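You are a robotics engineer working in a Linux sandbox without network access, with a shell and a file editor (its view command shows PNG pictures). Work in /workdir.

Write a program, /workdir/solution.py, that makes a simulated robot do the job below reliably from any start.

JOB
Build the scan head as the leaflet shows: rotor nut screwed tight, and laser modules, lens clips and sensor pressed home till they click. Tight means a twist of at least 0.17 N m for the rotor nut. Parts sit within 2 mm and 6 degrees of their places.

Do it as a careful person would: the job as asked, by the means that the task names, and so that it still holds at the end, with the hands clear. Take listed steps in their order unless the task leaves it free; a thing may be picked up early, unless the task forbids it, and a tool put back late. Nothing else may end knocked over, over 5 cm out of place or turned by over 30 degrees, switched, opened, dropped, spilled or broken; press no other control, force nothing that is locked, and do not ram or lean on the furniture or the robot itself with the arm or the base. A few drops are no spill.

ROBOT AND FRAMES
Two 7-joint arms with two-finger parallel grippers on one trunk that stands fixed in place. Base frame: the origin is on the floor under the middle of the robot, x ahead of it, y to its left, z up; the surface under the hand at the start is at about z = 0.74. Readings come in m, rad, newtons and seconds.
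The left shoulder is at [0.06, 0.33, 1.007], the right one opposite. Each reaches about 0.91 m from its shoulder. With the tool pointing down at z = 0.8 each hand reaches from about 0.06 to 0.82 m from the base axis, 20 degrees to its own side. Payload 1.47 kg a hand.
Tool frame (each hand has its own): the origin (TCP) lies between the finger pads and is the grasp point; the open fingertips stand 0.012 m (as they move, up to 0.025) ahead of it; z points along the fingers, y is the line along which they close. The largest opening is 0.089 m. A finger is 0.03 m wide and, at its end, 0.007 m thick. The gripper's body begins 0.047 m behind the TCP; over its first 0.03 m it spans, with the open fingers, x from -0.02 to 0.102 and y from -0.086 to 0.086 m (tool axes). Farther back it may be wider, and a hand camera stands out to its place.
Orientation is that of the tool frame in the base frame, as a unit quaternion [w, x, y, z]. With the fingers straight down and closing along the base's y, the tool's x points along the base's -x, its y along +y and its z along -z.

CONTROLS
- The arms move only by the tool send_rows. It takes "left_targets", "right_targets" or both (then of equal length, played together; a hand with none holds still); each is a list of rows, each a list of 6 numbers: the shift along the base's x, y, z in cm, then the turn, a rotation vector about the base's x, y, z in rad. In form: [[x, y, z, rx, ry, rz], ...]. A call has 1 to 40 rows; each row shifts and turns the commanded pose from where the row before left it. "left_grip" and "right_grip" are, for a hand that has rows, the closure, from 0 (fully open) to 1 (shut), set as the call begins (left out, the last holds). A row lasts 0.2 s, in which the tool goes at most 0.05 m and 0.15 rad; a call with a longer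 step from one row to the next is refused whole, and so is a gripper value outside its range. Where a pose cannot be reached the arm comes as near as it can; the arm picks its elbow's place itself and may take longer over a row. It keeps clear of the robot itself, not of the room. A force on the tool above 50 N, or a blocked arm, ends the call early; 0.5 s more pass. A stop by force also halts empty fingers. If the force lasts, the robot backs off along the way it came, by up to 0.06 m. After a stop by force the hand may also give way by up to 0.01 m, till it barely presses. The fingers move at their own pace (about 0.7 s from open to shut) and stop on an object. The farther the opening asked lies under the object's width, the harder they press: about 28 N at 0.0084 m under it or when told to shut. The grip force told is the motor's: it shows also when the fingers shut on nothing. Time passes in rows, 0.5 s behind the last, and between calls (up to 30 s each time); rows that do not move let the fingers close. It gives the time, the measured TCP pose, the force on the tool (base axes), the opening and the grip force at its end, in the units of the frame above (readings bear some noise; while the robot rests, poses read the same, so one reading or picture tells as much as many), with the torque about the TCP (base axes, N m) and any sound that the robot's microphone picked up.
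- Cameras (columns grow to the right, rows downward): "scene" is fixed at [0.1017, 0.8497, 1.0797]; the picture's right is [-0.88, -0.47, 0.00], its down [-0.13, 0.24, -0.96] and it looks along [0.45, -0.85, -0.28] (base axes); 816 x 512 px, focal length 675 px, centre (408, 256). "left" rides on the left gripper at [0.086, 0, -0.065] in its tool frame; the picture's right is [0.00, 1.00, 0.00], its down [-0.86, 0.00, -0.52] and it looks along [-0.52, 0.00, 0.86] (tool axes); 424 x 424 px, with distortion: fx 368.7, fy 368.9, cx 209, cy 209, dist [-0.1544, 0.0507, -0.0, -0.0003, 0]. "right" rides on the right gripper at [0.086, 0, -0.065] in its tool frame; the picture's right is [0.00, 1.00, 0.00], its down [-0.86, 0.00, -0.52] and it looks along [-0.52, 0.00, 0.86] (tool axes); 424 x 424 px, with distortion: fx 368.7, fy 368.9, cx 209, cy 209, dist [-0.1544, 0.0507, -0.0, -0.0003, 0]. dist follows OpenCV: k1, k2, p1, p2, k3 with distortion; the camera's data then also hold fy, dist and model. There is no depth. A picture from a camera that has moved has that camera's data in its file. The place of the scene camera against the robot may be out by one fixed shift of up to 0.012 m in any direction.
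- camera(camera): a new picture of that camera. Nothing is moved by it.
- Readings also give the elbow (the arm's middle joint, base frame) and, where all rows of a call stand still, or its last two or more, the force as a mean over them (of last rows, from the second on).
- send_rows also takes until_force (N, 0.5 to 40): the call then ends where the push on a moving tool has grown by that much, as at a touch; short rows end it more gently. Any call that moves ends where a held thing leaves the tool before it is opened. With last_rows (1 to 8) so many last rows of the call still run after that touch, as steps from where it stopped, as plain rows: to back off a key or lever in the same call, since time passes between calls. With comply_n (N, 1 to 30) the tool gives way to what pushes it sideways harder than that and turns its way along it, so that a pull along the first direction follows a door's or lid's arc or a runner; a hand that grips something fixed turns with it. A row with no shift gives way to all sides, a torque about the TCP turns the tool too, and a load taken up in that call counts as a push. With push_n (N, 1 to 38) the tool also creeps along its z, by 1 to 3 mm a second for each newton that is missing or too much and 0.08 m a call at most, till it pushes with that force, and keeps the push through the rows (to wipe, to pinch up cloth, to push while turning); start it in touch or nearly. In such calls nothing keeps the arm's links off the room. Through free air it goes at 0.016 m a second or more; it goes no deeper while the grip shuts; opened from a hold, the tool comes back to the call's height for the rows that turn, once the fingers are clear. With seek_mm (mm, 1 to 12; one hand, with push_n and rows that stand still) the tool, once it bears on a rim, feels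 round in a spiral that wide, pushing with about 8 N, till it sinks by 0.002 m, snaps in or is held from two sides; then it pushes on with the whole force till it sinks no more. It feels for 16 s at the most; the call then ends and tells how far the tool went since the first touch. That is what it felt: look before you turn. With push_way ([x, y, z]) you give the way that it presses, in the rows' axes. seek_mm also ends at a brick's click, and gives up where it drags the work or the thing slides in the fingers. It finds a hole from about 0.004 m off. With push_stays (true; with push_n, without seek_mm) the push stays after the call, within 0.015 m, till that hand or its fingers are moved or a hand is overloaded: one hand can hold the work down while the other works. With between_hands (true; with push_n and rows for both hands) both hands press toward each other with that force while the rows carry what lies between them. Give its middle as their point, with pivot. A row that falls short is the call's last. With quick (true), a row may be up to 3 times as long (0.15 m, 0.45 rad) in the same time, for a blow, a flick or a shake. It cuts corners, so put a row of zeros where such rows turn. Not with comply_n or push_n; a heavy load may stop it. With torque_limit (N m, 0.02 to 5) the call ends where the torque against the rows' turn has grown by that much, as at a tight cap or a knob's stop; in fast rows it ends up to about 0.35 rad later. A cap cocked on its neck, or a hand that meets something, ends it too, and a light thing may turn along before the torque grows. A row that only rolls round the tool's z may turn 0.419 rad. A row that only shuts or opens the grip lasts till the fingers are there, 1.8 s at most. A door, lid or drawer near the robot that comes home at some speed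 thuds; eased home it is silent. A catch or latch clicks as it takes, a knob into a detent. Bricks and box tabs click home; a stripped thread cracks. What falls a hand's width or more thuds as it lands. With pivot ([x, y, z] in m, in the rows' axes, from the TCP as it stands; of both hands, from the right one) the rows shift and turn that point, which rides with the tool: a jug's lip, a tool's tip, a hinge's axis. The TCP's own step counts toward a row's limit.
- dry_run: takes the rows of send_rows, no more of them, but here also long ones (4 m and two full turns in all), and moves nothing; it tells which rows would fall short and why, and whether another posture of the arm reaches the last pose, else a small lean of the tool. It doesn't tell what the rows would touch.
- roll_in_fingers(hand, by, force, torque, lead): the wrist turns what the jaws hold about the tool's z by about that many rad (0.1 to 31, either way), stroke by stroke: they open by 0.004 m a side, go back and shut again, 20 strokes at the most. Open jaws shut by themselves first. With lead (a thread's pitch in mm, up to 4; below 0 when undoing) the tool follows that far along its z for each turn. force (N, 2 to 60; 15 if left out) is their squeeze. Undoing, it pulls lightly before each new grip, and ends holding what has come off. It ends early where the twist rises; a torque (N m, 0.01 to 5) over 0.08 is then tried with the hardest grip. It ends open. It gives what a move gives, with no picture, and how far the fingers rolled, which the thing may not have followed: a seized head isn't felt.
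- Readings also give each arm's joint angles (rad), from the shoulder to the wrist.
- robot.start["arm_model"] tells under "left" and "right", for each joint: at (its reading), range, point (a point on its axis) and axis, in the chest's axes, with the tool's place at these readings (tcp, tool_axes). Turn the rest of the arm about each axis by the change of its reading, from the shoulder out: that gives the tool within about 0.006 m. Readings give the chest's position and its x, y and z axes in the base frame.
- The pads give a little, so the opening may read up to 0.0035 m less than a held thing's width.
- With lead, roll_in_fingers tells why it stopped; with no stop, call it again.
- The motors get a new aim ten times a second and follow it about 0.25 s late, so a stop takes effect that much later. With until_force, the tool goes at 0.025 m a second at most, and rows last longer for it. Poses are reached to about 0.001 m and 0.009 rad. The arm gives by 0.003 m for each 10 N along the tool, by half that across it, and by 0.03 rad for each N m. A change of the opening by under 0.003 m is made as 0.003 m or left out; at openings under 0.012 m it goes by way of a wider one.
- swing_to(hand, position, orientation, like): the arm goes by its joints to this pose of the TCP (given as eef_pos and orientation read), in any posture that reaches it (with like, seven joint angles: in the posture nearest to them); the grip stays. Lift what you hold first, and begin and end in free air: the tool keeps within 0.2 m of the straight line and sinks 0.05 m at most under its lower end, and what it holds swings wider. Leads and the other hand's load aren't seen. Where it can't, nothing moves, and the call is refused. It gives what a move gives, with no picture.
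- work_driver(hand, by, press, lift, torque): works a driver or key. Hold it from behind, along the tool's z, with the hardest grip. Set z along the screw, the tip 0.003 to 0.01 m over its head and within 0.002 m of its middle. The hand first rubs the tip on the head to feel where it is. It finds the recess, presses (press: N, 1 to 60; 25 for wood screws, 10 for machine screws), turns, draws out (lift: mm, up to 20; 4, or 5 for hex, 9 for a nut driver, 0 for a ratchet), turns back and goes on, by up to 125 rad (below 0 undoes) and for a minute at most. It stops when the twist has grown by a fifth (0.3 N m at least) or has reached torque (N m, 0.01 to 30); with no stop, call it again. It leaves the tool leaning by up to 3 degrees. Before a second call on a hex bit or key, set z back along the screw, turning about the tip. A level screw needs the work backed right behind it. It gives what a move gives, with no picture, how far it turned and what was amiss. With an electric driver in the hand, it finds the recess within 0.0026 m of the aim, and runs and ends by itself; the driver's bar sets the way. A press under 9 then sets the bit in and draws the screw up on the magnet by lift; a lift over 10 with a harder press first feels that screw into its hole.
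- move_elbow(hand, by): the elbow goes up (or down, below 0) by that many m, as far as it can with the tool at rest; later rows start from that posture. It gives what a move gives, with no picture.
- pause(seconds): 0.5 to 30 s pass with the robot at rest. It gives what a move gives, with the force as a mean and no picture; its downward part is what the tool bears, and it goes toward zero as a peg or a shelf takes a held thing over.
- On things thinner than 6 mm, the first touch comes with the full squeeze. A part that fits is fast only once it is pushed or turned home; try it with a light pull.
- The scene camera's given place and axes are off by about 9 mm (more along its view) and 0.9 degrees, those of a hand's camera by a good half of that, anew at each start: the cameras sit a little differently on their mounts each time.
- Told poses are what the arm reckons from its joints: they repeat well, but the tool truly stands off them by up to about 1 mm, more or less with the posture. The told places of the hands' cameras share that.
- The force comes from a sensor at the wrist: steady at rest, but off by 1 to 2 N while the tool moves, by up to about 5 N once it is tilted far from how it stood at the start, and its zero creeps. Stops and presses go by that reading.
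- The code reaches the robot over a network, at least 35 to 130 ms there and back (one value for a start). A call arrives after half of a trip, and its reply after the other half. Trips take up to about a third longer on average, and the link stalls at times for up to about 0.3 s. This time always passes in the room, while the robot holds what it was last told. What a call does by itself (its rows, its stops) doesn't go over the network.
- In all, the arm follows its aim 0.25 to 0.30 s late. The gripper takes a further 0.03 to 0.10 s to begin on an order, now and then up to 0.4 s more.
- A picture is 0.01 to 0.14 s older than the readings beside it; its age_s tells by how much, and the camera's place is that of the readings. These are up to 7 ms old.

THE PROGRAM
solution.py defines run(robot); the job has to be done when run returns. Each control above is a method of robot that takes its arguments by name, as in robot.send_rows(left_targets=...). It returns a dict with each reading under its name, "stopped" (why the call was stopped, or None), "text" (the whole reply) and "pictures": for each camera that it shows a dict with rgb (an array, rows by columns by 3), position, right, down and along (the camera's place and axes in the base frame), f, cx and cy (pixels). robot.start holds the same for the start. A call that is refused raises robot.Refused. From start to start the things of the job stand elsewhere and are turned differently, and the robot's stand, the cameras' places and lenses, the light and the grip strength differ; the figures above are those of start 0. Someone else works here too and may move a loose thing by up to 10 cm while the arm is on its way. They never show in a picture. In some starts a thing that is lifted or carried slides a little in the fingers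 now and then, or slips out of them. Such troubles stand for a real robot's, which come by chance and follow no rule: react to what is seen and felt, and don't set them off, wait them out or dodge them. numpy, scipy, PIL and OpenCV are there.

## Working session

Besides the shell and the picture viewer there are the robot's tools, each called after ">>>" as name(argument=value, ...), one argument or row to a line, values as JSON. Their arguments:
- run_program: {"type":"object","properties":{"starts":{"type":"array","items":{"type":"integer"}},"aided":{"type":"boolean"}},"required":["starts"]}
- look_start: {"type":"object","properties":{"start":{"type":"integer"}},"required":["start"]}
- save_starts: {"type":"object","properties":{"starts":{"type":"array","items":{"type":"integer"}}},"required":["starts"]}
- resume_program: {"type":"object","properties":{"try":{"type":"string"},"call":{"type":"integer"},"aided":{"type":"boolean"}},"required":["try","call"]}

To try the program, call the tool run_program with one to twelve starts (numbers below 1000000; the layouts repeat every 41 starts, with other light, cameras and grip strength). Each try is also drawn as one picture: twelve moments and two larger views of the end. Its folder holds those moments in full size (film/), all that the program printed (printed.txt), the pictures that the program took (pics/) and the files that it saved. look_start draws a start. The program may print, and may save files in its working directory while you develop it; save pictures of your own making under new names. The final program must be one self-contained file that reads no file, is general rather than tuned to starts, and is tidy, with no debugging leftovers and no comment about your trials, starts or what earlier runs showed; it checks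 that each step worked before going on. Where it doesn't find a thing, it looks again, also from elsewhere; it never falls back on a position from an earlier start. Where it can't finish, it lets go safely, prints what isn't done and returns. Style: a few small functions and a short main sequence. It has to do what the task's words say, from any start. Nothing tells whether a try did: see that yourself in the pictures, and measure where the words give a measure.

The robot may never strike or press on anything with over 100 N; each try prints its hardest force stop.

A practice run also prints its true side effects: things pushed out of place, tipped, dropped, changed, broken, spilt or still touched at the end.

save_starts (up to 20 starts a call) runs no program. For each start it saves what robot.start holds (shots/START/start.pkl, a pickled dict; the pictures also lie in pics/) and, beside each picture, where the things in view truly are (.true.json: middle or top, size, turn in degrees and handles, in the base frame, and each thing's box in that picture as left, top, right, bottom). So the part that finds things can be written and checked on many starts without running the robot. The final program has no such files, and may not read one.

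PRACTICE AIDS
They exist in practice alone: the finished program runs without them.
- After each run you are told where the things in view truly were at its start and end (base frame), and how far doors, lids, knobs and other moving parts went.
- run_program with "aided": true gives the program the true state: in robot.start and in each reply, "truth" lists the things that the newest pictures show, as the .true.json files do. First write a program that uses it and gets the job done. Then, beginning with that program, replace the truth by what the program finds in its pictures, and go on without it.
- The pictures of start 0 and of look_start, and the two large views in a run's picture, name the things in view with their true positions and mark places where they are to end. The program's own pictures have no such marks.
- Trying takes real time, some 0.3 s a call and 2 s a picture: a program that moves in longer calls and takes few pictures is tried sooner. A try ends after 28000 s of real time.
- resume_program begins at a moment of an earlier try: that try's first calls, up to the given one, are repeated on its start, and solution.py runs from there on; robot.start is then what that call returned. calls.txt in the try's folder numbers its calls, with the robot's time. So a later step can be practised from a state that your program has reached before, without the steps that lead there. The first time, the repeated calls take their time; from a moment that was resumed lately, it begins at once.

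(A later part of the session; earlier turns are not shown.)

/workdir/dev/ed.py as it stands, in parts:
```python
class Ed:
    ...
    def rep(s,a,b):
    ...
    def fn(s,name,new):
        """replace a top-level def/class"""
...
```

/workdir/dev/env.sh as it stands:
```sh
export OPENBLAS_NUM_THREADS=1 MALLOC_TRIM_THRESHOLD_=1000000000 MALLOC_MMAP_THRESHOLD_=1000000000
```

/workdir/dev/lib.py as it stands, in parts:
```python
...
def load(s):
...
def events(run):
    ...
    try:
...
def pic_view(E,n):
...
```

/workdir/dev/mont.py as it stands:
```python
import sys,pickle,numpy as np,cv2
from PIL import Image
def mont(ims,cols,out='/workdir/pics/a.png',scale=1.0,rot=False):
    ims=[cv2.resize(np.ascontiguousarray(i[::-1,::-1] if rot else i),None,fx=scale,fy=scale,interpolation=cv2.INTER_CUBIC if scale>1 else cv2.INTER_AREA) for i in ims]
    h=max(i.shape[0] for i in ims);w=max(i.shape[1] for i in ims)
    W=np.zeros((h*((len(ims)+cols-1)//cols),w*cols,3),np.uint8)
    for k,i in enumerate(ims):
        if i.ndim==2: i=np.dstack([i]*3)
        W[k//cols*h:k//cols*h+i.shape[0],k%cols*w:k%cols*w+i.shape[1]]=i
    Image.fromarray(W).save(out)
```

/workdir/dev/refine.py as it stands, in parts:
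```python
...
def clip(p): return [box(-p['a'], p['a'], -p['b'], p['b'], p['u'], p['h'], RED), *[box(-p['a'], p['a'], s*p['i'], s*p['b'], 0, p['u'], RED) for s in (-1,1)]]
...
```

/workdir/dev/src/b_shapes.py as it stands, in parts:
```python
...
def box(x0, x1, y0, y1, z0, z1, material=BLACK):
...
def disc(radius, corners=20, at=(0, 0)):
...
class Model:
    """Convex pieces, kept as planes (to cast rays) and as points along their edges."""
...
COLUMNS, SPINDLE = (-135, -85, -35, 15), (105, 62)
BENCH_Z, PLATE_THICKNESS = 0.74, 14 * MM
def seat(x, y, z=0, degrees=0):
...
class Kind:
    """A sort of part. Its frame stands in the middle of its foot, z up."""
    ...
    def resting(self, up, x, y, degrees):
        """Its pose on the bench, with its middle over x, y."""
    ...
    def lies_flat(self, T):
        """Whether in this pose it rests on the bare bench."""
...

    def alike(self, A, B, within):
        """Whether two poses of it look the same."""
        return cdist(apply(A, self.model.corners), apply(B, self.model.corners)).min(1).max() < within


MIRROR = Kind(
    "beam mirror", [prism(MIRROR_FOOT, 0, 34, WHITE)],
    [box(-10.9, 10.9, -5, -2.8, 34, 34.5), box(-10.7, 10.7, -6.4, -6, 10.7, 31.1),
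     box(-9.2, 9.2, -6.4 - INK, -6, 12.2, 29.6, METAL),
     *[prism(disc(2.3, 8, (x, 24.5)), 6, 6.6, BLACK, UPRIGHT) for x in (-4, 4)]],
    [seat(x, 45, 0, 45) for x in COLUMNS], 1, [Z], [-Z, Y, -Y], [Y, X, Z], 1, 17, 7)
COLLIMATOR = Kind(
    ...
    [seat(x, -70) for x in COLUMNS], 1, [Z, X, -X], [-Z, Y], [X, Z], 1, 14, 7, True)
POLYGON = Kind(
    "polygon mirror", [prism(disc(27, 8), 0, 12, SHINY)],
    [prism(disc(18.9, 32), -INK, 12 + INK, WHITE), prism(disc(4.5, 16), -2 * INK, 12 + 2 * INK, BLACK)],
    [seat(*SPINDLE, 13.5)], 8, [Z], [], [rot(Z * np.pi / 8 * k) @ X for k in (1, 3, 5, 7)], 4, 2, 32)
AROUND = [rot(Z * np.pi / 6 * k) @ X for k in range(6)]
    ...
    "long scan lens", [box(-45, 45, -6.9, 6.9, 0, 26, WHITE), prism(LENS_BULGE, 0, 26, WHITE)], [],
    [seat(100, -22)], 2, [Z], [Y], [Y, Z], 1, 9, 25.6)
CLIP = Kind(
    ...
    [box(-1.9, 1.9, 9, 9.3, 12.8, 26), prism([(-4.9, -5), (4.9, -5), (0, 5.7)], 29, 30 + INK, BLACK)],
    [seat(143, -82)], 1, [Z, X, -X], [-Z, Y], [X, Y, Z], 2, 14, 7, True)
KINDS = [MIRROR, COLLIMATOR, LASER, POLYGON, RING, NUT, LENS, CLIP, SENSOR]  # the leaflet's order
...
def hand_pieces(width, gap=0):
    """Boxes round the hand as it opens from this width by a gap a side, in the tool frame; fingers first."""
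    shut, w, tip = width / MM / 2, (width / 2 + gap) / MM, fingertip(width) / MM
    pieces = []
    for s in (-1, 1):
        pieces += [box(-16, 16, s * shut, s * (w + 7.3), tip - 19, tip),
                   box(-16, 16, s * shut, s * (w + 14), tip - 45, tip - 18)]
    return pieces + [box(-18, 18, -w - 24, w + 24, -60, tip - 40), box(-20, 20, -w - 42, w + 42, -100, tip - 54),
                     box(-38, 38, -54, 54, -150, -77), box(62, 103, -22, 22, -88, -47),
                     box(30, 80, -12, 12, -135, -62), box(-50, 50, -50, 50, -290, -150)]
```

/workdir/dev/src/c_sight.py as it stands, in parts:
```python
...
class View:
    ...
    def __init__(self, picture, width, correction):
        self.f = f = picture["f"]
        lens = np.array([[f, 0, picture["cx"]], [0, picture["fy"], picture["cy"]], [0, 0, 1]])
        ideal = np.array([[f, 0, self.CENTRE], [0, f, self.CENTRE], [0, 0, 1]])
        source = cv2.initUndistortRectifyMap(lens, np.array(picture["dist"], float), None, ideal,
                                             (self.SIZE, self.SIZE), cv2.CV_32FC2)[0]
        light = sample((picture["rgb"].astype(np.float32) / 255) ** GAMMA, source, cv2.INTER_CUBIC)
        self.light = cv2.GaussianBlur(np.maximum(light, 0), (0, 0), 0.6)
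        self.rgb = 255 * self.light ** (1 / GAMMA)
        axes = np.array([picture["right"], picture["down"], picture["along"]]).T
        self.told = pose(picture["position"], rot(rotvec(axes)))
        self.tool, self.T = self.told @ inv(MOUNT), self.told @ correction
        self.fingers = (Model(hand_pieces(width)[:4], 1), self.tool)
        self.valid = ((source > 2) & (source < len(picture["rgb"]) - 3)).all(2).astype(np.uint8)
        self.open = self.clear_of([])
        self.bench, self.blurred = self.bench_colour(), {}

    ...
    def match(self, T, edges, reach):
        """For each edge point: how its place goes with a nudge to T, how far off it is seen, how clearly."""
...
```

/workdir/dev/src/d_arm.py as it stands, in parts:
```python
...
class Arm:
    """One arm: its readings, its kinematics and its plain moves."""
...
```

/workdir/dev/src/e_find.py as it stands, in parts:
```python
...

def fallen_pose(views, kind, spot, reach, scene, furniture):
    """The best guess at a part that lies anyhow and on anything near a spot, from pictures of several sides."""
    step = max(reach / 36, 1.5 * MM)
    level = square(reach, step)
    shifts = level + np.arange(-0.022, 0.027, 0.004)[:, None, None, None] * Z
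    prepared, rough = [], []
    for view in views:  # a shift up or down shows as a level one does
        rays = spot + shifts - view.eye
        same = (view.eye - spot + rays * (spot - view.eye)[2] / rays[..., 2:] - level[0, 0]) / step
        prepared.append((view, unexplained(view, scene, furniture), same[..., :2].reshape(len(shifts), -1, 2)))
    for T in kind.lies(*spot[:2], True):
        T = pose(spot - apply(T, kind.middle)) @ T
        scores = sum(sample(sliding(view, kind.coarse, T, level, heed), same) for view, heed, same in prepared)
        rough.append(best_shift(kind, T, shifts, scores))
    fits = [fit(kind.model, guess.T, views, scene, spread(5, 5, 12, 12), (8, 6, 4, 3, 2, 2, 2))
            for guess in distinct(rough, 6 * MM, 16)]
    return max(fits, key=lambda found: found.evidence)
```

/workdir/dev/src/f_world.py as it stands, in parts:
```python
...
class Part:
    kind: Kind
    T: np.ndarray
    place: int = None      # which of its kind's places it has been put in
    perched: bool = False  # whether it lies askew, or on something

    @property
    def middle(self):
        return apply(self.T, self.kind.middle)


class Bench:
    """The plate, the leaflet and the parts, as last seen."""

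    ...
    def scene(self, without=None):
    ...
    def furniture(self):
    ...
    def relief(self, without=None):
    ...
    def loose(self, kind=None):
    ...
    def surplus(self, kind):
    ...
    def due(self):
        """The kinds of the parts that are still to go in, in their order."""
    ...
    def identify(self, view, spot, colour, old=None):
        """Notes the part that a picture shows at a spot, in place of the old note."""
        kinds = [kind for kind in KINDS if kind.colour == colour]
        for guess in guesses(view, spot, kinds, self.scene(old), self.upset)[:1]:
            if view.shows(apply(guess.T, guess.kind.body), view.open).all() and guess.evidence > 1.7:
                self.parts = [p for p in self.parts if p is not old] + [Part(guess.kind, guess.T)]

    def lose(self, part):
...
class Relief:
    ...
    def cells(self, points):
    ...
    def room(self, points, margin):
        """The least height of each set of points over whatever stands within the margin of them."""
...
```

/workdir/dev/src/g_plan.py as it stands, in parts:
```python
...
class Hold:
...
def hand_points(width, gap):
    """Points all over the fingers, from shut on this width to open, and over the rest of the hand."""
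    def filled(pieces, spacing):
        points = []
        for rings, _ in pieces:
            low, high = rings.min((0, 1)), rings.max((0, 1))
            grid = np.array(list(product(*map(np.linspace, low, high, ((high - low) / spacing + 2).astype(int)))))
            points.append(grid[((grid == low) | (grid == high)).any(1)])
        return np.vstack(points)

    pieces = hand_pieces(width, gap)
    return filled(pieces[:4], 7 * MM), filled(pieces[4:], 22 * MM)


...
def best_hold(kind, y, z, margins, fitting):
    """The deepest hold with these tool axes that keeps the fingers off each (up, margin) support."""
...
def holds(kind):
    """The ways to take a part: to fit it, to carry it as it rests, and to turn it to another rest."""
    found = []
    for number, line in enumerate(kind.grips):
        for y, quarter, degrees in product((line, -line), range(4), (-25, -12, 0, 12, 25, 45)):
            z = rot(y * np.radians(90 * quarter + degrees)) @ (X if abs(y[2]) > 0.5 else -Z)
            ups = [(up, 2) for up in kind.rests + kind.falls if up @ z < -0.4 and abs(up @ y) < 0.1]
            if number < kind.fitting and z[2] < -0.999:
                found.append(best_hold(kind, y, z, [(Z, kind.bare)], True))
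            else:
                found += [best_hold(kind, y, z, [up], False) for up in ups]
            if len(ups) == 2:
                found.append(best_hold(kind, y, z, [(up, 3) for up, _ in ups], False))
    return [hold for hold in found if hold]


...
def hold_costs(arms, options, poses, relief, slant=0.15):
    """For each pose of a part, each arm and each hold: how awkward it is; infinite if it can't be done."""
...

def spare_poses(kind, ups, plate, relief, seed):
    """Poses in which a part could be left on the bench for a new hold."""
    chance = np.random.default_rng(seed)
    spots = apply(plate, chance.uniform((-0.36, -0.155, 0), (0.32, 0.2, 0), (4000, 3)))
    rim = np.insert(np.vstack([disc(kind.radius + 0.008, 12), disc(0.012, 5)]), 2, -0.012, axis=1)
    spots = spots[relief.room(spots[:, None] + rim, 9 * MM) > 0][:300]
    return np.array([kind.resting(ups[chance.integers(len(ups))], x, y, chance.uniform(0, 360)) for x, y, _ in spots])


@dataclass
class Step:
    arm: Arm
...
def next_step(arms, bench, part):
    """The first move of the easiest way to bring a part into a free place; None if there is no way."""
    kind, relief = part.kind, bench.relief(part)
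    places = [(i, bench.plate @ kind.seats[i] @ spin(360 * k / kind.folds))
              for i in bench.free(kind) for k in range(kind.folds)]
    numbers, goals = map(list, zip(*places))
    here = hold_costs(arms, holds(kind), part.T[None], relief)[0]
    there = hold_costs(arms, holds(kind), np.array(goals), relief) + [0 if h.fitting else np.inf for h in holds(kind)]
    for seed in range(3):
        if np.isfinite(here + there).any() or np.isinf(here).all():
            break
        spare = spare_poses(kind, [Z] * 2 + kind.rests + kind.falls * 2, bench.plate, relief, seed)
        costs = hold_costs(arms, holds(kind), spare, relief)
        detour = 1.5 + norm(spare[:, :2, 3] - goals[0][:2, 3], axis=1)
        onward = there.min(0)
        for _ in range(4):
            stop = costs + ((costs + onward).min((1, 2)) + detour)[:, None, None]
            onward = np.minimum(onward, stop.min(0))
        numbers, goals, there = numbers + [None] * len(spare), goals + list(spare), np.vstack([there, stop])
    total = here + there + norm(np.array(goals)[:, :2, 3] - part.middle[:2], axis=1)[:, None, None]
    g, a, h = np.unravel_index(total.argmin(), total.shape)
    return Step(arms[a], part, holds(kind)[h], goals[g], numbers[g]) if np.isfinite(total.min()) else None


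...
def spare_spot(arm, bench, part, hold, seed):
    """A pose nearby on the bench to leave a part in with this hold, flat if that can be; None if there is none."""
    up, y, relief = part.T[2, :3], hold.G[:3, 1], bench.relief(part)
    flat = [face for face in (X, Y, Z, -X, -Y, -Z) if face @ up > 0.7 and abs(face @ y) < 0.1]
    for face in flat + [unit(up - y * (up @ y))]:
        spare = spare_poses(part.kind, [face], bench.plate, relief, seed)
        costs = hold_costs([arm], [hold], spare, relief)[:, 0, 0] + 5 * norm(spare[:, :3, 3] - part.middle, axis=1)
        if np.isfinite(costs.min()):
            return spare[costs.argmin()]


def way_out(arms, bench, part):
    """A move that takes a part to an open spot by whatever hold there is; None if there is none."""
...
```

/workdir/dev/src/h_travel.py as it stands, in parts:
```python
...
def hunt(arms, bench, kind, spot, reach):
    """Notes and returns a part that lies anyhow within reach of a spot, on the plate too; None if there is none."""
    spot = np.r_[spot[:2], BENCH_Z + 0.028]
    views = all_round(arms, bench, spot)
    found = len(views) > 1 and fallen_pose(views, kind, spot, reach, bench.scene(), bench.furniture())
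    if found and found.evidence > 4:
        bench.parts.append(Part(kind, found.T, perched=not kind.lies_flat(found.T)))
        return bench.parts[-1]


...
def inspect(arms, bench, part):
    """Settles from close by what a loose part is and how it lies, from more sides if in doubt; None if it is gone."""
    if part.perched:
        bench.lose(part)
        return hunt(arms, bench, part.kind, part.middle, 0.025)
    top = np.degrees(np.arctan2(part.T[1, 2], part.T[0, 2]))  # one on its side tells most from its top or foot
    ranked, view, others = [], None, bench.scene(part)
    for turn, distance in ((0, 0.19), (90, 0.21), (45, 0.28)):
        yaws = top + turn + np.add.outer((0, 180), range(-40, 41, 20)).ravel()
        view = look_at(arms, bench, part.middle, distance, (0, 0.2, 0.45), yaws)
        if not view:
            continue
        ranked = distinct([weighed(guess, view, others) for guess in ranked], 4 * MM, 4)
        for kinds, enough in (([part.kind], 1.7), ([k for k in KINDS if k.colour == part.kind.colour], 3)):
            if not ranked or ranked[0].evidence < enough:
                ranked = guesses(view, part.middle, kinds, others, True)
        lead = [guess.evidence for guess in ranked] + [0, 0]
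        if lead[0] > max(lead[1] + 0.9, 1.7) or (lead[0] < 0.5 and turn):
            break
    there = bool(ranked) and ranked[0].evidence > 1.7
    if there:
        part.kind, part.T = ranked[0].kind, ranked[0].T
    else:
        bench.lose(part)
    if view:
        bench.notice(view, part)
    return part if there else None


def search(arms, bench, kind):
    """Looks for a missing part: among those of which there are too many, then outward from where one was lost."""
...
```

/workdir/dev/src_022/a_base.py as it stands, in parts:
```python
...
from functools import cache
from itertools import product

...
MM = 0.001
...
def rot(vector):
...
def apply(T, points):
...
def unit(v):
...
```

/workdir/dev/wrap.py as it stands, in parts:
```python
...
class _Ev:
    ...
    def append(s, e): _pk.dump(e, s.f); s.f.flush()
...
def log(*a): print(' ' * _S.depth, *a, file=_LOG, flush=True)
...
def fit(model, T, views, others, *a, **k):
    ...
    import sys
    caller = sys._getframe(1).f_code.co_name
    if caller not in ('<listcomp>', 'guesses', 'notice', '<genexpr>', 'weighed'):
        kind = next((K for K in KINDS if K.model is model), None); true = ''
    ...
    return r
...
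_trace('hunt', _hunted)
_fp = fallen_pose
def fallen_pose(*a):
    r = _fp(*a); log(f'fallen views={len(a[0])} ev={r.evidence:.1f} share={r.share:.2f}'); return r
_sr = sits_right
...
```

```bash
cd /workdir/dev; . ./env.sh; cat > stats.py <<'E'
import sys,re,glob,collections
tot=collections.Counter(); dr=collections.Counter()
for d in sorted(glob.glob('/workdir/runs/0[2-9]*_start*')):
    if int(d.split('/')[-1][:3])<int(sys.argv[1]): continue
    try: L=[l.strip() for l in open(d+'/log.txt')]
    except: continue
    cur=None; n=0; k=[]
    for l in L:
        if re.match(r'> (next_step|way_out)',l): kind=l.split("'")[1]
        m=re.search(r"step \('(left|right)', 'lean', (\d+), (\d+), 'w', ([\d.]+), 'place', (\w+)",l)
        if m: cur=(kind[:6],f'w{float(m[4])*1e3:.0f}','flip' if abs(int(m[2])-int(m[3]))>20 else 'flat')
        if re.match(r'> (put_in|set_down)',l) and cur: tot[cur]+=1; n+=1; last=cur; cur=None
        if ('left the tool' in l and l.startswith('#')) or 'slipped out' in l and 'TROUBLE' in l and 'put_in' in l or 'slipped out' in l and 'set_down' in l: dr[last]+=1; k.append('/'.join(last)+':'+(l.split()[1] if l[0]=='#' else 'x'))
    print(d.split('/')[-1],n,k)
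for c in sorted(tot): print(c,tot[c],dr[c])
E
python stats.py 20
```

```text
020_start1 33 []
020_start2 21 []
021_start3 14 ['laser /w43/flip:send', 'laser /w30/flat:send']
021_start4 12 ['laser /w43/flip:send']
021_start5 21 []
021_start6 32 ['laser /w20/flat:swin', 'lens c/w30/flat:swin']
021_start7 31 []
021_start8 25 ['laser /w43/flip:send', 'laser /w43/flip:send', 'laser /w43/flip:send', 'laser /w43/flip:swin']
022_start10 11 []
022_start11 11 ['polygo/w50/flat:send']
022_start12 9 []
022_start13 14 ['laser /w30/flip:swin', 'laser /w30/flip:swin']
022_start14 15 []
022_start9 12 []
023_start15 25 []
023_start16 34 []
023_start17 30 ['laser /w30/flip:send', 'laser /w30/flip:swin', 'laser /w30/flip:swin', 'laser /w20/flat:swin']
023_start18 7 []
023_start19 33 ['laser /w30/flip:send', 'laser /w20/flat:swin']
023_start20 36 []
('beam m', 'w12', 'flat') 106 0
('beam m', 'w28', 'flat') 12 0
('beam m', 'w28', 'flip') 4 0
('beam m', 'w34', 'flat') 53 0
('clamp ', 'w26', 'flat') 4 0
('collim', 'w12', 'flat') 1 0
('collim', 'w14', 'flat') 7 0
('collim', 'w24', 'flat') 67 0
('laser ', 'w20', 'flat') 40 3
('laser ', 'w20', 'flip') 15 0
('laser ', 'w30', 'flat') 18 1
('laser ', 'w30', 'flip') 23 6
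('laser ', 'w43', 'flip') 33 6
('lens c', 'w30', 'flat') 13 1
('lens c', 'w30', 'flip') 6 0
('long s', 'w24', 'flat') 6 0
('polygo', 'w50', 'flat') 7 1
('rotor ', 'w23', 'flat') 4 0
('sensor', 'w18', 'flat') 3 0
('sensor', 'w18', 'flip') 3 0
('sensor', 'w30', 'flat') 1 0
```

```bash
cd /workdir/dev; . ./env.sh; cat >> lib.py <<'E'
def state(run,n=None):
    class R: pass
    S=pickle.load(open(f'/workdir/runs/{run}/states.pkl','rb')); st=S[n or max(S)]; r=R(); r.start=st['start']
    arms=Arm(r,'left'),Arm(r,'right'); arms[0].other,arms[1].other=arms[1],arms[0]
    b=Bench(st['plate']); b.leaflets=st['leaflets']
    b.parts=[Part(KINDS[d['kind']],d['T'],d.get('place'),d.get('perched',False)) for d in st['parts']]
    return arms,b
def topview(b,win=(0.25,0.9,-0.5,0.55),z=1.4):
    r=b.relief(); im=cv2.applyColorMap((np.clip((r.maps[0]-BENCH_Z)/0.06,0,1)**0.6*255).astype('u1'),cv2.COLORMAP_VIRIDIS)[...,::-1]
    (u0,v0),(u1,v1)=r.cells(np.array([win[::2],win[1::2]])); im=np.ascontiguousarray(im[v0:v1,u0:u1].transpose(1,0,2)[::-1,::-1]); return cv2.resize(im,None,fx=z,fy=z,interpolation=cv2.INTER_NEAREST)
E
cat > t26.py <<'E'
from lib import *
ims=[]
for run in ('023_start15','023_start17','023_start19','023_start18'):
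    arms,b=state(run); print(run,[b.surplus(k) for k in KINDS])
    for p in b.loose(b.due()[0]): print('  ',p.kind.name,p.middle*1e3,p.T[2,:3], 'plate frame',apply(inv(b.plate),p.middle)*1e3,'leaflet',apply(inv(b.leaflets[0]),p.middle)*1e3)
    ims.append(topview(b,z=1))
mont(ims,2)
E
python t26.py
```

```text
023_start15 [0, 0, 0, 0, 1, 0, 0, 0, 0]
   laser module [440.73 249.65 749.97] [-1.  0. -0.] plate frame [-319.76 -160.37   -3.29] leaflet [-307.76 -380.37   -3.29]
   laser module [448.31 247.59 744.4 ] [ 0.   -0.03 -1.  ] plate frame [-317.71 -152.79   -8.86] leaflet [-305.71 -372.79   -8.86]
023_start17 [0, 0, 1, 0, 0, 0, 0, 0, 0]
   laser module [721.05 251.09 749.99] [ 1. -0.  0.] plate frame [-271.83  119.96   -4.21] leaflet [-244.74 -119.26   -4.21]
   laser module [721.18 250.99 750.29] [ 1. -0.  0.] plate frame [-271.73  120.09   -3.91] leaflet [-244.63 -119.14   -3.91]
023_start19 [0, 1, 0, 0, 0, 0, 0, 0, 0]
   laser module [699.66 156.72 749.91] [1. 0. 0.] plate frame [-177.64  197.9    -3.55] leaflet [-197.55  -51.24   -3.55]
   laser module [594.73 271.21 749.85] [1. 0. 0.] plate frame [-291.85   92.66   -3.52] leaflet [-315.36 -152.43   -3.52]
   laser module [690.63 254.04 749.82] [ 1. -0. -0.] plate frame [-274.94  188.61   -3.6 ] leaflet [-295.11  -57.13   -3.6 ]
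   laser module [319.82 194.29 749.91] [1. 0. 0.] plate frame [-214.19 -182.04   -3.3 ] leaflet [-247.34 -429.67   -3.3 ]
023_start18 [0, 1, 0, 0, 0, -1, 0, 0, 1]
   beam mirror [353.98 102.26 750.89] [-0.38  0.92 -0.  ] plate frame [ -72.84 -145.51   -2.44] leaflet [-118.99 -374.72   -2.44]
```

View /workdir/pics/a.png

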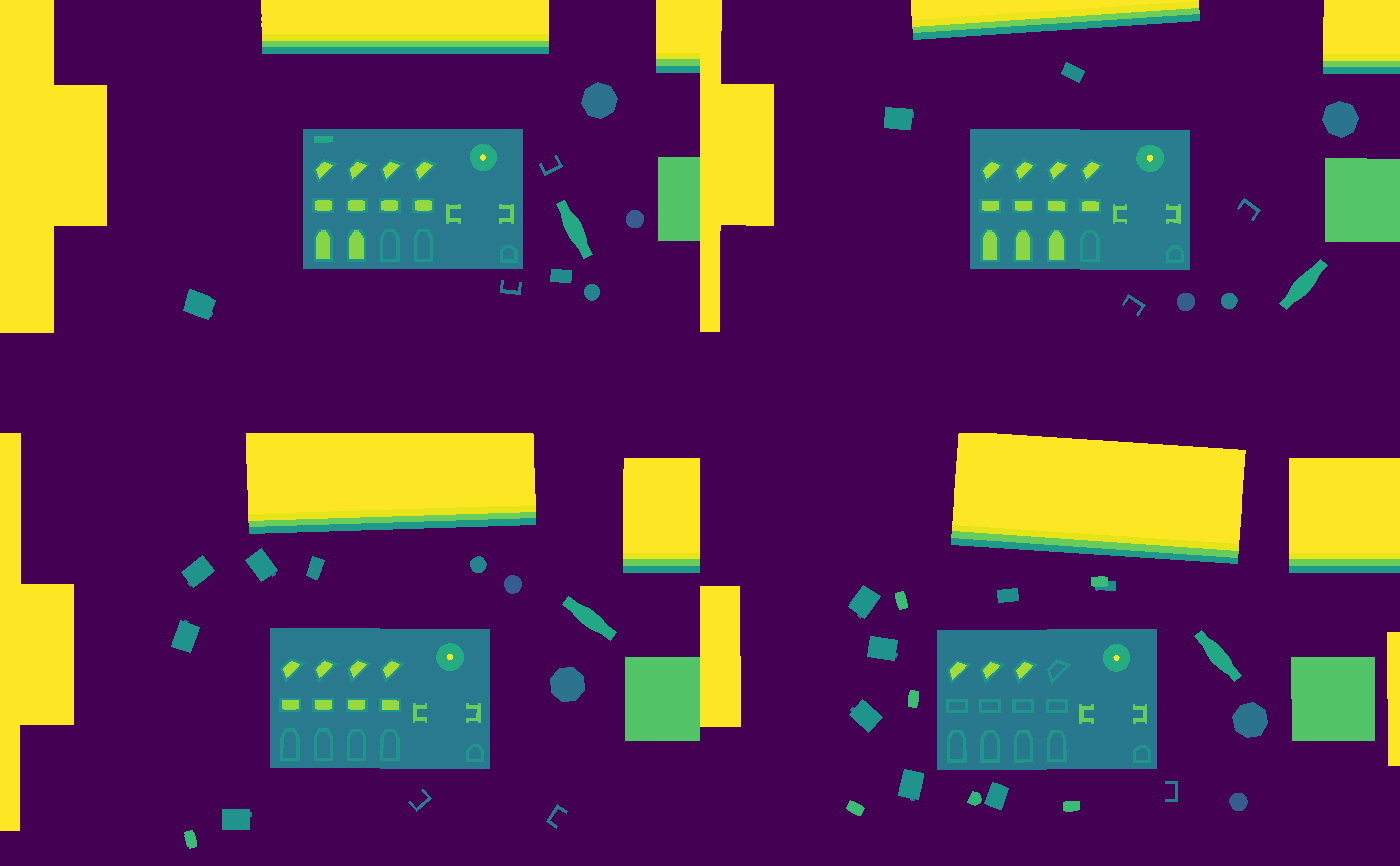

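```bash
cd /workdir/dev; . ./env.sh; for d in /workdir/runs/02[0-3]_*; do echo -n "$(basename $d): "; grep -h SLIDE $d/log.txt | sed -E 's/.*SLIDE ([a-z]{4})[a-z ]* tool frame \[(.*)\] tilt ([0-9.]+).*/\1 \2/' | awk '{printf "%s%.0f ", substr($1,1,2), $4}'; echo; done; grep -n -B7 "left the tool" /workdir/runs/023_start17/log.txt | grep -v TROUBLE | cut -c1-210 | head -60
```

```text
020_start1: 
020_start2: 
021_start3: be0 be0 be-1 be-1 co1 co0 co0 co-0 la0 
021_start4: be-1 be1 be-1 be1 co0 co1 co1 co2 la-0 
021_start5: be0 be0 be1 be-0 co1 co1 co-0 co-0 la1 la-0 la1 la0 po1 cl-0 ro-0 
021_start6: be0 be-1 be-0 be0 co1 co1 co1 co1 la1 la1 la0 la6 po-0 cl0 ro-1 lo0 
021_start7: be4 be-1 be-0 be0 co1 co-0 co0 co-0 la0 la-0 la-0 la0 po0 cl0 ro-0 lo-0 
021_start8: be-1 be-0 be-0 be0 co0 co0 co-0 co0 la1 la0 la1 
022_start10: be-1 be-0 be-0 co-1 co-0 co-0 la-0 lo0 
022_start11: be-1 be2 be-1 co0 co0 co0 la-1 po-1 
022_start12: be-0 be0 be0 co-0 co1 co3 la-0 
022_start13: be-0 be2 be-0 co-0 co0 co-0 la0 
022_start14: be1 be0 be-1 co-0 co2 co-1 la-1 po-0 lo-0 
022_start9: be-0 be-0 be-1 co1 co-0 co0 la1 
023_start15: be-0 be-1 be-0 be-1 co0 co1 co-0 co0 la0 la-0 
023_start16: be-0 be-0 
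023_start17: be-0 be-0 be2 be3 co1 co0 co0 co1 la0 la0 la0 
023_start18: be-0 be0 be-0 
023_start19: be-0 be0 be-0 be0 co-0 co2 co0 co0 be-0 be2 be0 be-0 be-0 
023_start20: be-0 be-0 be0 
359-  > pick ['left', 'laser module'] n=353 real=998 cpu=271
360-   #354 send l 1 {'left_grip': 0.55} t=778 p=[461.  114.3 847.2] F=[ 0.4  0.  -0.5] M=[-0.02  0.06 -0.01] w=40.2  
361-   #356 send l 1 {'until_force': 8} t=781 p=[460.6 105.9 806.6] F=[ 0.7  0.5 -0.1] M=[-0.07  0.1   0.04] w=40.2  
362-   fit[pick] pic#357 share=0.73/141 moved=[-0.55 -0.42 -0.41  0.19  0.09  0.15] truth-prior=[-0.31 -0.38 -0.04] tilt=90 yaw=160.0
363-   #358 send l 2 {'until_force': 5} t=783 p=[459.5 105.  770.5] F=[0.9 0.6 0. ] M=[-0.08  0.11  0.05] w=40.2  
364-   #359 send l 1 {'left_grip': 1.0} t=784 p=[459.5 105.  770.7] F=[ 1.   0.6 -0.2] M=[-0.07  0.13  0.05] w=30.0  
365-  > set_down ['left'] n=359 real=1005 cpu=271
366:   #360 send l 2  t=786 p=[460.  105.  841.4] F=[ 0.8  0.4 -0.2] M=[-0.06  0.12  0.04] w=0.0 STOP the held thing left the tool 
--
413-  > pick ['left', 'laser module'] n=390 real=1247 cpu=353
414-   #391 send l 1 {'left_grip': 0.55} t=887 p=[558.2 258.2 847.3] F=[ 0.4  0.  -0.4] M=[-0.02  0.07 -0.01] w=40.2  
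415-   #393 send l 1 {'until_force': 8} t=890 p=[549.4 255.6 806.1] F=[-0.3 -0.7 -0.2] M=[ 0.05 -0.03  0.03] w=40.2  
416-   fit[pick] pic#394 share=0.67/141 moved=[-0.52 -0.38 -0.01 -0.21 -0.21  0.13] truth-prior=[-1.17  0.47  0.08] tilt=90 yaw=117.0
417-   #395 send l 2 {'until_force': 5} t=892 p=[548.5 254.6 771.2] F=[-0.2 -0.7 -0.2] M=[ 0.06 -0.02  0.03] w=40.2  
418-   #396 send l 1 {'left_grip': 1.0} t=893 p=[548.5 254.6 771.4] F=[-0.3 -0.7  0.2] M=[0.07 0.   0.03] w=30.0  
419-  > set_down ['left'] n=396 real=1253 cpu=353
420:   #400 swin l 0  t=900 p=[660.4 295.4 881.5] F=[ 0.8 -1.3 -0.4] M=[0.06 0.01 0.21] w=0.0 STOP the held thing left the tool heard: thud
--
503-  > pick ['left', 'laser module'] n=452 real=1798 cpu=536
504-   #453 send l 1 {'left_grip': 0.55} t=1099 p=[532.1 322.5 847.6] F=[ 0.2  0.  -0.2] M=[-0.01  0.04 -0.01] w=40.2  
505-   #456 send l 2 {'until_force': 8} t=1106 p=[531.8 309.5 801.9] F=[ 2.1  0.8 -0.2] M=[-0.02  0.14  0.28] w=40.2  
506-   fit[pick] pic#457 share=0.81/118 moved=[-0.72 -0.08 -0.38  0.02  0.07  0.27] truth-prior=[-0.4  -0.35  0.5 ] tilt=90 yaw=-55.0
507-   #458 send l 2 {'until_force': 5} t=1108 p=[530.7 309.7 766.6] F=[1.8 0.7 0.1] M=[-0.03  0.09  0.24] w=40.2  
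508-   #459 send l 1 {'left_grip': 1.0} t=1110 p=[530.6 309.6 766.7] F=[1.9 0.7 0.1] M=[-0.04  0.09  0.26] w=30.0  
509-  > set_down ['left'] n=459 real=1804 cpu=536
510:   #461 swin l 0  t=1113 p=[552.8 300.3 830.5] F=[ 1.6  1.1 -0.5] M=[-0.07  0.19  0.18] w=0.0 STOP the held thing left the tool 
--
641-  > pick ['left', 'laser module'] n=589 real=2305 cpu=698
642-   #590 send l 1 {'left_grip': 0.66} t=1438 p=[538.9 233.9 859. ] F=[ 0.3  0.4 -0.4] M=[-0.1   0.04 -0.03] w=30.0  
643-   #592 send l 1 {'until_force': 8} t=1441 p=[527.3 236.2 814.4] F=[0.5 0.2 0.3] M=[-0.05  0.08 -0.02] w=30.0  
644-   fit[pick] pic#593 share=0.61/139 moved=[-0.99 -1.76  0.18  0.27  0.12 -4.31] truth-prior=[-1.16 -0.11 -0.31] tilt=90 yaw=-138.0
645-   #594 send l 2 {'until_force': 5} t=1443 p=[526.6 235.  779. ] F=[0.3 0.5 0. ] M=[-0.1   0.04 -0.02] w=30.0  
646-   #595 send l 1 {'left_grip': 1.0} t=1444 p=[526.7 234.9 779.3] F=[0.  0.1 0.1] M=[-0.08  0.05 -0.02] w=19.9  
647-  > set_down ['left'] n=595 real=2310 cpu=699
648:   #597 swin l 0  t=1446 p=[526.6 235.1 829.8] F=[ 0.2  0.3 -0.4] M=[-0.08  0.04 -0.02] w=0.0 STOP the held thing left the tool 
```

```bash
cd /workdir/dev; . ./env.sh; grep -n -B4 "fingers missed" /workdir/runs/023_start19/log.txt | grep -E "STOP|fit\[pick" | cut -c1-230 | head -8; python brief.py 023_start19 11 4000 | tail -1 | cut -c880-3000
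```

```text
179-   fit[pick] pic#165 share=0.95/62 moved=[ 1.02 -0.78 -0.19 -0.04 -0.02  0.42] truth-prior=[ 1.1  -0.54 -0.03] tilt=0 yaw=-20.0
180-   #166 send l 2 {'until_force': 5} t=385 p=[493.1 191.3 789.2] F=[ 0.3 -0.6  0.7] M=[0.04 0.03 0.  ] w=22.0 STOP the force on the tool changed by as much as was asked 
203-   fit[pick] pic#196 share=1.00/67 moved=[ 0.76 -1.05 -0.12 -0.01  0.   -0.03] truth-prior=[ 0.43 -0.44 -0.04] tilt=0 yaw=-20.0
204-   #197 send r 2 {'until_force': 5} t=459 p=[493.5 190.7 789.2] F=[ 0.2 -0.5  0.9] M=[ 0.06  0.   -0.01] w=22.4 STOP the force on the tool changed by as much as was asked 
214-   fit[pick] pic#212 share=0.95/64 moved=[ 2.38 -2.11 -0.24 -0.02 -0.04  0.17] truth-prior=[ 0.8  -0.64 -0.05] tilt=0 yaw=-20.0
215-   #213 send r 2 {'until_force': 5} t=491 p=[494.9 190.9 789.5] F=[ 0.4 -0.1  0.6] M=[ 0.03  0.02 -0.01] w=22.4 STOP the force on the tool changed by as much as was asked 
244-   fit[pick] pic#242 share=0.94/66 moved=[ 0.38 -0.98 -0.18 -0.03 -0.02  0.44] truth-prior=[ 0.88 -0.77  0.01] tilt=0 yaw=-20.0
245-   #243 send l 2 {'until_force': 5} t=549 p=[492.6 191.9 789.3] F=[ 0.1 -0.3  1.3] M=[0.03 0.05 0.01] w=21.7 STOP the force on the tool changed by as much as was asked 
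```

```bash
cd /workdir/dev; . ./env.sh; sed -n 170,184p /workdir/runs/023_start19/log.txt | cut -c1-200; tail -60 /workdir/runs/023_start19/log.txt | grep -E "^ *(step|>|TROUB)" | cut -c1-170 | head -24; cat > t27.py <<'E'
from lib import *
E=events('023_start19')
ims=[]
for n in (165,196,212):
    v,tr=pic_view(E,n); ims.append(np.clip(v.rgb,0,255).astype('u1'))
    print([(t['name'],np.round(np.array(t['centre'])*1e3),t['tilt']) for t in tr if norm(np.array(t['centre'])[:2]-(.492,.192))<.07])
mont(ims,3)
E
python t27.py
```

```text
    fit[fallen_pose] pic#160 share=0.38/216 moved=[ 1.41  3.24  1.67 -7.6   4.43 -4.34] truth-prior=[-2.89 -1.89  3.  ] tilt=0 yaw=-20.0
    fallen views=4 ev=9.9 share=1.00
    HUNT beam mirror 0.09 (array([494.57, 190.95, 756.36]), array([-0.01,  0.  ,  1.  ]), False) (array([ 1.57, -1.05, -0.64]), 0)
  > review [] n=160 real=448 cpu=128
  > inspect ['beam mirror'] n=160 real=448 cpu=128
  > next_step ['beam mirror'] n=162 real=488 cpu=139
   step ('left', 'lean', 0, 0, 'w', 0.012, 'place', 2, 0.02, 'at [491.9  192.54 757.03] up [-0.  0.  1.] to [546.37  14.49 753.4 ]')
  > pick ['left', 'beam mirror'] n=162 real=489 cpu=139
   #163 send l 1 {'left_grip': 0.75} t=379 p=[492.5 203.2 853.4] F=[ 0.1 -0.3 -0.2] M=[0.04 0.01 0.  ] w=22.0  
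   fit[pick] pic#165 share=0.95/62 moved=[ 1.02 -0.78 -0.19 -0.04 -0.02  0.42] truth-prior=[ 1.1  -0.54 -0.03] tilt=0 yaw=-20.0
   #166 send l 2 {'until_force': 5} t=385 p=[493.1 191.3 789.2] F=[ 0.3 -0.6  0.7] M=[0.04 0.03 0.  ] w=22.0 STOP the force on the tool changed by as much as was asked 
   #167 send l 1 {'left_grip': 0.75} t=386 p=[493.  191.4 789.3] F=[ 0.2 -0.5  0.6] M=[0.05 0.02 0.01] w=22.0  
   TROUBLE pick the fingers missed a beam mirror
  > review [] n=168 real=497 cpu=139
  > inspect ['beam mirror'] n=168 real=497 cpu=139
  > review [] n=785 real=3326 cpu=1172
  > inspect ['laser module'] n=785 real=3326 cpu=1172
  > next_step ['laser module'] n=787 real=3340 cpu=1184
   step None
  > way_out ['laser module'] n=787 real=3341 cpu=1184
   step None
  > making_room ['laser module'] n=787 real=3341 cpu=1185
   > inspect ['laser module'] n=787 real=3341 cpu=1185
   > way_out ['laser module'] n=789 real=3360 cpu=1197
    step None
   > way_out ['beam mirror'] n=789 real=3362 cpu=1198
    step ('left', 'lean', 0, 0, 'w', 0.012, 'place', None, 0.0, 'at [546.63 114.49 770.38] up [0. 0. 1.] to [647.81 138.41 740.  ]')
  > pick ['left', 'beam mirror'] n=789 real=3365 cpu=1199
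  > set_down ['left'] n=794 real=3371 cpu=1200
  > review [] n=801 real=3379 cpu=1200
  > inspect ['beam mirror'] n=801 real=3379 cpu=1200
  > next_step ['beam mirror'] n=803 real=3387 cpu=1206
   step ('left', 'lean', 0, 0, 'w', 0.012, 'place', 0, 0.02, 'at [646.8  137.86 756.98] up [ 0. -0.  1.] to [546.64 114.49 753.38]')
  > pick ['left', 'beam mirror'] n=803 real=3388 cpu=1206
  > put_in ['left'] n=808 real=3392 cpu=1206
  > review [] n=818 real=3406 cpu=1207
  > inspect ['laser module'] n=818 real=3406 cpu=1207
  > next_step ['laser module'] n=820 real=3416 cpu=1212
   step None
[('beam mirror', array([493., 192., 757.]), 0), ('beam mirror', array([448., 192., 746.]), 90), ('collimator lens', array([504., 225., 756.]), 0)]
[('beam mirror', array([493., 192., 757.]), 0), ('collimator lens', array([504., 225., 756.]), 0)]
[('beam mirror', array([493., 192., 757.]), 0), ('collimator lens', array([504., 226., 756.]), 0)]
```

View /workdir/pics/a.png

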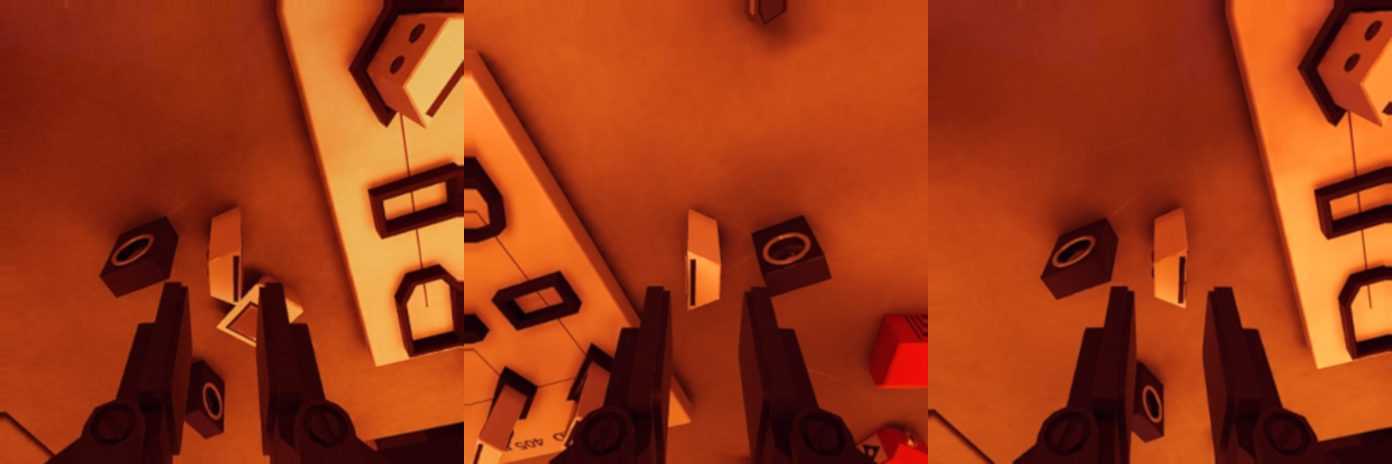

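```bash
cd /workdir/dev; . ./env.sh; cp -r src src_023; cat > e1.py <<'E'
from ed import Ed
Ed('src/a_base.py').rep("from itertools import product","from itertools import combinations, product")
b=Ed('src/b_shapes.py')
b.rep("[seat(x, 45, 0, 45) for x in COLUMNS], 1, [Z], [-Z, Y, -Y], [Y, X, Z], 1, 17, 7)",
      "[seat(x, 45, 0, 45) for x in COLUMNS], 1, [Z], [-Z, Y, -Y, X, -X, unit(2 * X - Y), unit(-2 * X - Y)], [Y, X, Z], 1, 17, 7)")
b.rep("[seat(*SPINDLE, 13.5)], 8, [Z], [], [rot(Z * np.pi / 8 * k) @ X for k in (1, 3, 5, 7)], 4, 2, 32)",
      "[seat(*SPINDLE, 13.5)], 8, [Z], FACETS[:1], FACETS + [Z], 4, 2, 32)")
b.rep('POLYGON = Kind(','FACETS = [rot(Z * np.pi / 8 * k) @ X for k in (1, 3, 5, 7)]\nPOLYGON = Kind(')
b.rep("[seat(100, -22)], 2, [Z], [Y], [Y, Z], 1, 9, 25.6)","[seat(100, -22)], 2, [Z], [Y, X], [Y, Z], 1, 9, 25.6)")
b.rep("[seat(143, -82)], 1, [Z, X, -X], [-Z, Y], [X, Y, Z], 2, 14, 7, True)","[seat(143, -82)], 1, [Z, X, -X], [-Z, Y, -Y, unit(X - Y), unit(-X - Y)], [X, Y, Z], 2, 14, 7, True)")
b.rep('''    pieces = []
    for s in (-1, 1):
        pieces += [box(-16, 16, s * shut, s * (w + 7.3), tip - 19, tip),
                   box(-16, 16, s * shut, s * (w + 14), tip - 45, tip - 18)]
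    return pieces + [box(-18, 18, -w - 24, w + 24, -60, tip - 40), box(-20, 20, -w - 42, w + 42, -100, tip - 54),
                     box(-38, 38, -54, 54, -150, -77), box(62, 103, -22, 22, -88, -47),
                     box(30, 80, -12, 12, -135, -62), box(-50, 50, -50, 50, -290, -150)]''',
'''    fingers = [box(-16, 16, side * shut, side * (w + thickness), tip - back, tip - front)
               for side in (-1, 1) for thickness, front, back in ((7.5, 0, 6), (11, 5, 13), (14, 12, 45))]
    return fingers, [box(-18, 18, -w - 24, w + 24, -60, tip - 40), box(-20, 20, -w - 42, w + 42, -100, tip - 54),
                     box(-38, 38, -54, 54, -150, -77), box(62, 103, -22, 22, -88, -47),
                     box(30, 80, -12, 12, -135, -62), box(-50, 50, -50, 50, -290, -150)]''')
b.rep('"""Boxes round the hand as it opens from this width by a gap a side, in the tool frame; fingers first."""',
      '"""Boxes round the fingers, as they open from this width by a gap a side, and round the rest of the hand."""')
b.rep('''    def alike(self''','''    def holds_point(self, T, point):
        """Whether in this pose a point lies within its box."""
        return (abs(apply(inv(T), point) - self.middle) < np.ptp(self.body, axis=0) / 2 + 2 * MM).all()

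    def alike(self''')
Ed('src/c_sight.py').rep("Model(hand_pieces(width)[:4], 1)","Model(hand_pieces(width)[0], 1)")
e=Ed('src/e_find.py')
e.rep('"""The best guess at a part that lies anyhow and on anything near a spot, from pictures of several sides."""','"""Fits of a part that lies anyhow and on anything near a spot, from pictures of several sides; the best first."""')
e.rep("def fallen_pose(","def fallen_poses(").rep("    return max(fits, key=lambda found: found.evidence)","    return sorted(fits, key=lambda found: -found.evidence)")
f=Ed('src/f_world.py')
f.rep("    perched: bool = False  # whether it lies askew, or on something","    perched: bool = False  # whether it may lie askew, or on something")
f.rep('''        return apply(self.T, self.kind.middle)
''','''        return apply(self.T, self.kind.middle)

    def clashes(self, other):
        return self.kind.holds_point(self.T, other.middle) or other.kind.holds_point(other.T, self.middle)
''')
f.rep('''                self.parts = [p for p in self.parts if p is not old] + [Part(guess.kind, guess.T)]
''','''                self.note(Part(guess.kind, guess.T), old)

    def note(self, part, old):
        """Notes a part in place of the old note, and of the loose ones that were thought to be where it is."""
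        self.parts = [p for p in self.parts if p is not old and (p.place is not None or not p.clashes(part))] + [part]
''')
g=Ed('src/g_plan.py')
g.rep('''    pieces = hand_pieces(width, gap)
    return filled(pieces[:4], 7 * MM), filled(pieces[4:], 22 * MM)''','''    fingers, rest = hand_pieces(width, gap)
    return filled(fingers, 8 * MM), filled(rest, 22 * MM)''')
g.rep('''            ups = [(up, 2) for up in kind.rests + kind.falls if up @ z < -0.4 and abs(up @ y) < 0.1]''','''            ups = [up for up in kind.rests + kind.falls if up @ z < -0.4 and abs(up @ y) < 0.1]''')
g.rep('''                found += [best_hold(kind, y, z, [up], False) for up in ups]
            if len(ups) == 2:
                found.append(best_hold(kind, y, z, [(up, 3) for up, _ in ups], False))''','''                found += [best_hold(kind, y, z, [(up, 2)], False) for up in ups]
            found += [best_hold(kind, y, z, [(a, 3), (b, 3)], False) for a, b in combinations(ups, 2)]''')
g.fn('spare_poses','''
def spare_poses(kind, ups, plate, relief, seed):
    """Poses in which a part could be left on the bench, and a cost for being near other things or the bench's edge."""
    chance = np.random.default_rng(seed)
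    spots = chance.uniform((-0.38, -0.155, -0.012), (0.32, 0.2, -0.012), (4000, 1, 3))
    rim = np.insert(np.vstack([disc(kind.radius + 0.008, 12), disc(0.012, 5)]), 2, 0, axis=1)
    spots = spots[relief.room(apply(plate, spots + rim), 9 * MM) > 0][:300]
    risks = 0.6 * (relief.room(apply(plate, spots), 0.06) < 0) + 12 * np.maximum(-0.07 - spots[:, 0, 1], 0)
    return np.array([kind.resting(ups[chance.integers(len(ups))], x, y, chance.uniform(0, 360))
                     for x, y, _ in apply(plate, spots[:, 0])]), risks
''')
g.rep("        spare = spare_poses(kind, [Z] * 2 + kind.rests + kind.falls * 2, bench.plate, relief, seed)","        spare, risks = spare_poses(kind, [Z] * 3 + kind.rests + kind.falls, bench.plate, relief, seed)")
g.rep("detour = 1.5 + norm(","detour = 1.5 + risks + norm(")
g.rep("total = here + there + norm(","total = here + there + 3 * norm(")
g.rep('''        spare = spare_poses(part.kind, [face], bench.plate, relief, seed)
        costs = hold_costs([arm], [hold], spare, relief)[:, 0, 0] + 5 * norm(''','''        spare, risks = spare_poses(part.kind, [face], bench.plate, relief, seed)
        costs = hold_costs([arm], [hold], spare, relief)[:, 0, 0] + 2 * risks + 5 * norm(''')
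h=Ed('src/h_travel.py')
h.rep('''    found = len(views) > 1 and fallen_pose(views, kind, spot, reach, bench.scene(), bench.furniture())
    if found and found.evidence > 4:
        bench.parts.append(Part(kind, found.T, perched=not kind.lies_flat(found.T)))
        return bench.parts[-1]''','''    for found in fallen_poses(views, kind, spot, reach, bench.scene(), bench.furniture()) if len(views) > 1 else []:
        part = Part(kind, found.T, perched=not kind.lies_flat(found.T))
        if found.evidence > 4 and apply(part.T, kind.body)[:, 2].min() > BENCH_Z - 5 * MM and not any(map(part.clashes, bench.parts)):
            bench.parts.append(part)
            return part''')
h.rep('''        part.kind, part.T = ranked[0].kind, ranked[0].T
''','''        part.kind, part.T = ranked[0].kind, ranked[0].T
        bench.note(part, part)
''')
w=Ed('wrap.py')
w.rep('''_fp = fallen_pose
def fallen_pose(*a):
    r = _fp(*a); log(f'fallen views={len(a[0])} ev={r.evidence:.1f} share={r.share:.2f}'); return r''','''_fp = fallen_poses
def fallen_poses(*a):
    r = _fp(*a); log(f'fallen views={len(a[0])} ev={r[0].evidence:.1f} {r[1].evidence:.1f} share={r[0].share:.2f}'); return r''')
w.rep("if caller not in ('<listcomp>', ","if caller not in ('<listcomp>', 'fallen_poses', ")
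E
python e1.py; cat > t28.py <<'E'
# Monte Carlo of the planner: every kind x rest/fall, in the open
from lib import *
run=sys.argv[1]; rng=np.random.default_rng(int(sys.argv[2]))
def label(u):
    i=abs(u).argmax(); return ('xyz' if u[i]>0 else 'XYZ')[i]+("'" if abs(u[i])<.98 else '')
def simulate(arms,b,p,tumble=True):
    seq=label(p.T[2,:3])
    for i in range(8):
        s=next_step(arms,b,p); wo=not s; s=s or way_out(arms,b,p)
        if not s: return seq+' STUCK'
        p.T=s.goal; seq+=('~' if wo else '>')+label(s.goal[2,:3])
        if s.place is not None: return seq
        if p.kind is MIRROR and abs(p.T[2,0])>.98:
            p.T=MIRROR.resting(unit(2*X*np.sign(p.T[2,0])-Y),*p.middle[:2],rng.uniform(0,360)); seq+='*'
    return seq+' LOOP'
if __name__=='__main__':
  S=pickle.load(open(f'/workdir/runs/{run}/states.pkl','rb'))
  arms,b=state(run,min(S))
  for k in KINDS:
    t=time.time(); out=[]; L=b.loose(k); p=L[0]
    for up in k.rests+k.falls:
        r=b.relief(p); p.T=spare_poses(k,[up],b.plate,r,int(rng.integers(1e6)))[0][0]
        out.append(simulate(arms,b,p))
    print(k.name,len(holds(k)),out,round(time.time()-t),flush=True)
    for i,q in enumerate(L[:len(k.seats)]): q.T=b.plate@k.seats[i]; q.place=i
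E
python t28.py 023_start17 0
```

```text
beam mirror 334 ['z>z', 'Z>Z>x*>x*>x*>x*>x*>x*>x* LOOP', 'y>y>x*>x*>x*>x*>x*>Y>z LOOP', 'Y>z>z', 'x>x*>x*>x*>x*>x*>x*>x*>x* LOOP', 'X>X*>X*>X*~X*>X*>X*>X*>X* LOOP', "x'>x*>x*>x*>x*>x*>x*>x*>x' LOOP", "X'>X*>X*>X*>X*>X*>X*>X*>X* LOOP"] 274
collimator lens 174 ['z>z', 'Z>y>z>z', 'y>z>z', 'x>x>z>z'] 21
laser module 132 ['z>z', 'x>x>y>z>z', 'X>y>z>z', 'Z>Z>y>z>z', 'y>z>z'] 25
polygon mirror 112 ['z>z>z', "x'>x'>z>z"] 17
clamp ring 48 ['z>z', 'x~x~x~x~x~x~x~x~x LOOP'] 48
rotor nut 144 ['z>z>z', 'x~x~x~x~x~x~x~x~x LOOP'] 186
Still running in the background as job /tmp/bash_jobs.1000/09a7ce03711d (pid 6241).
```

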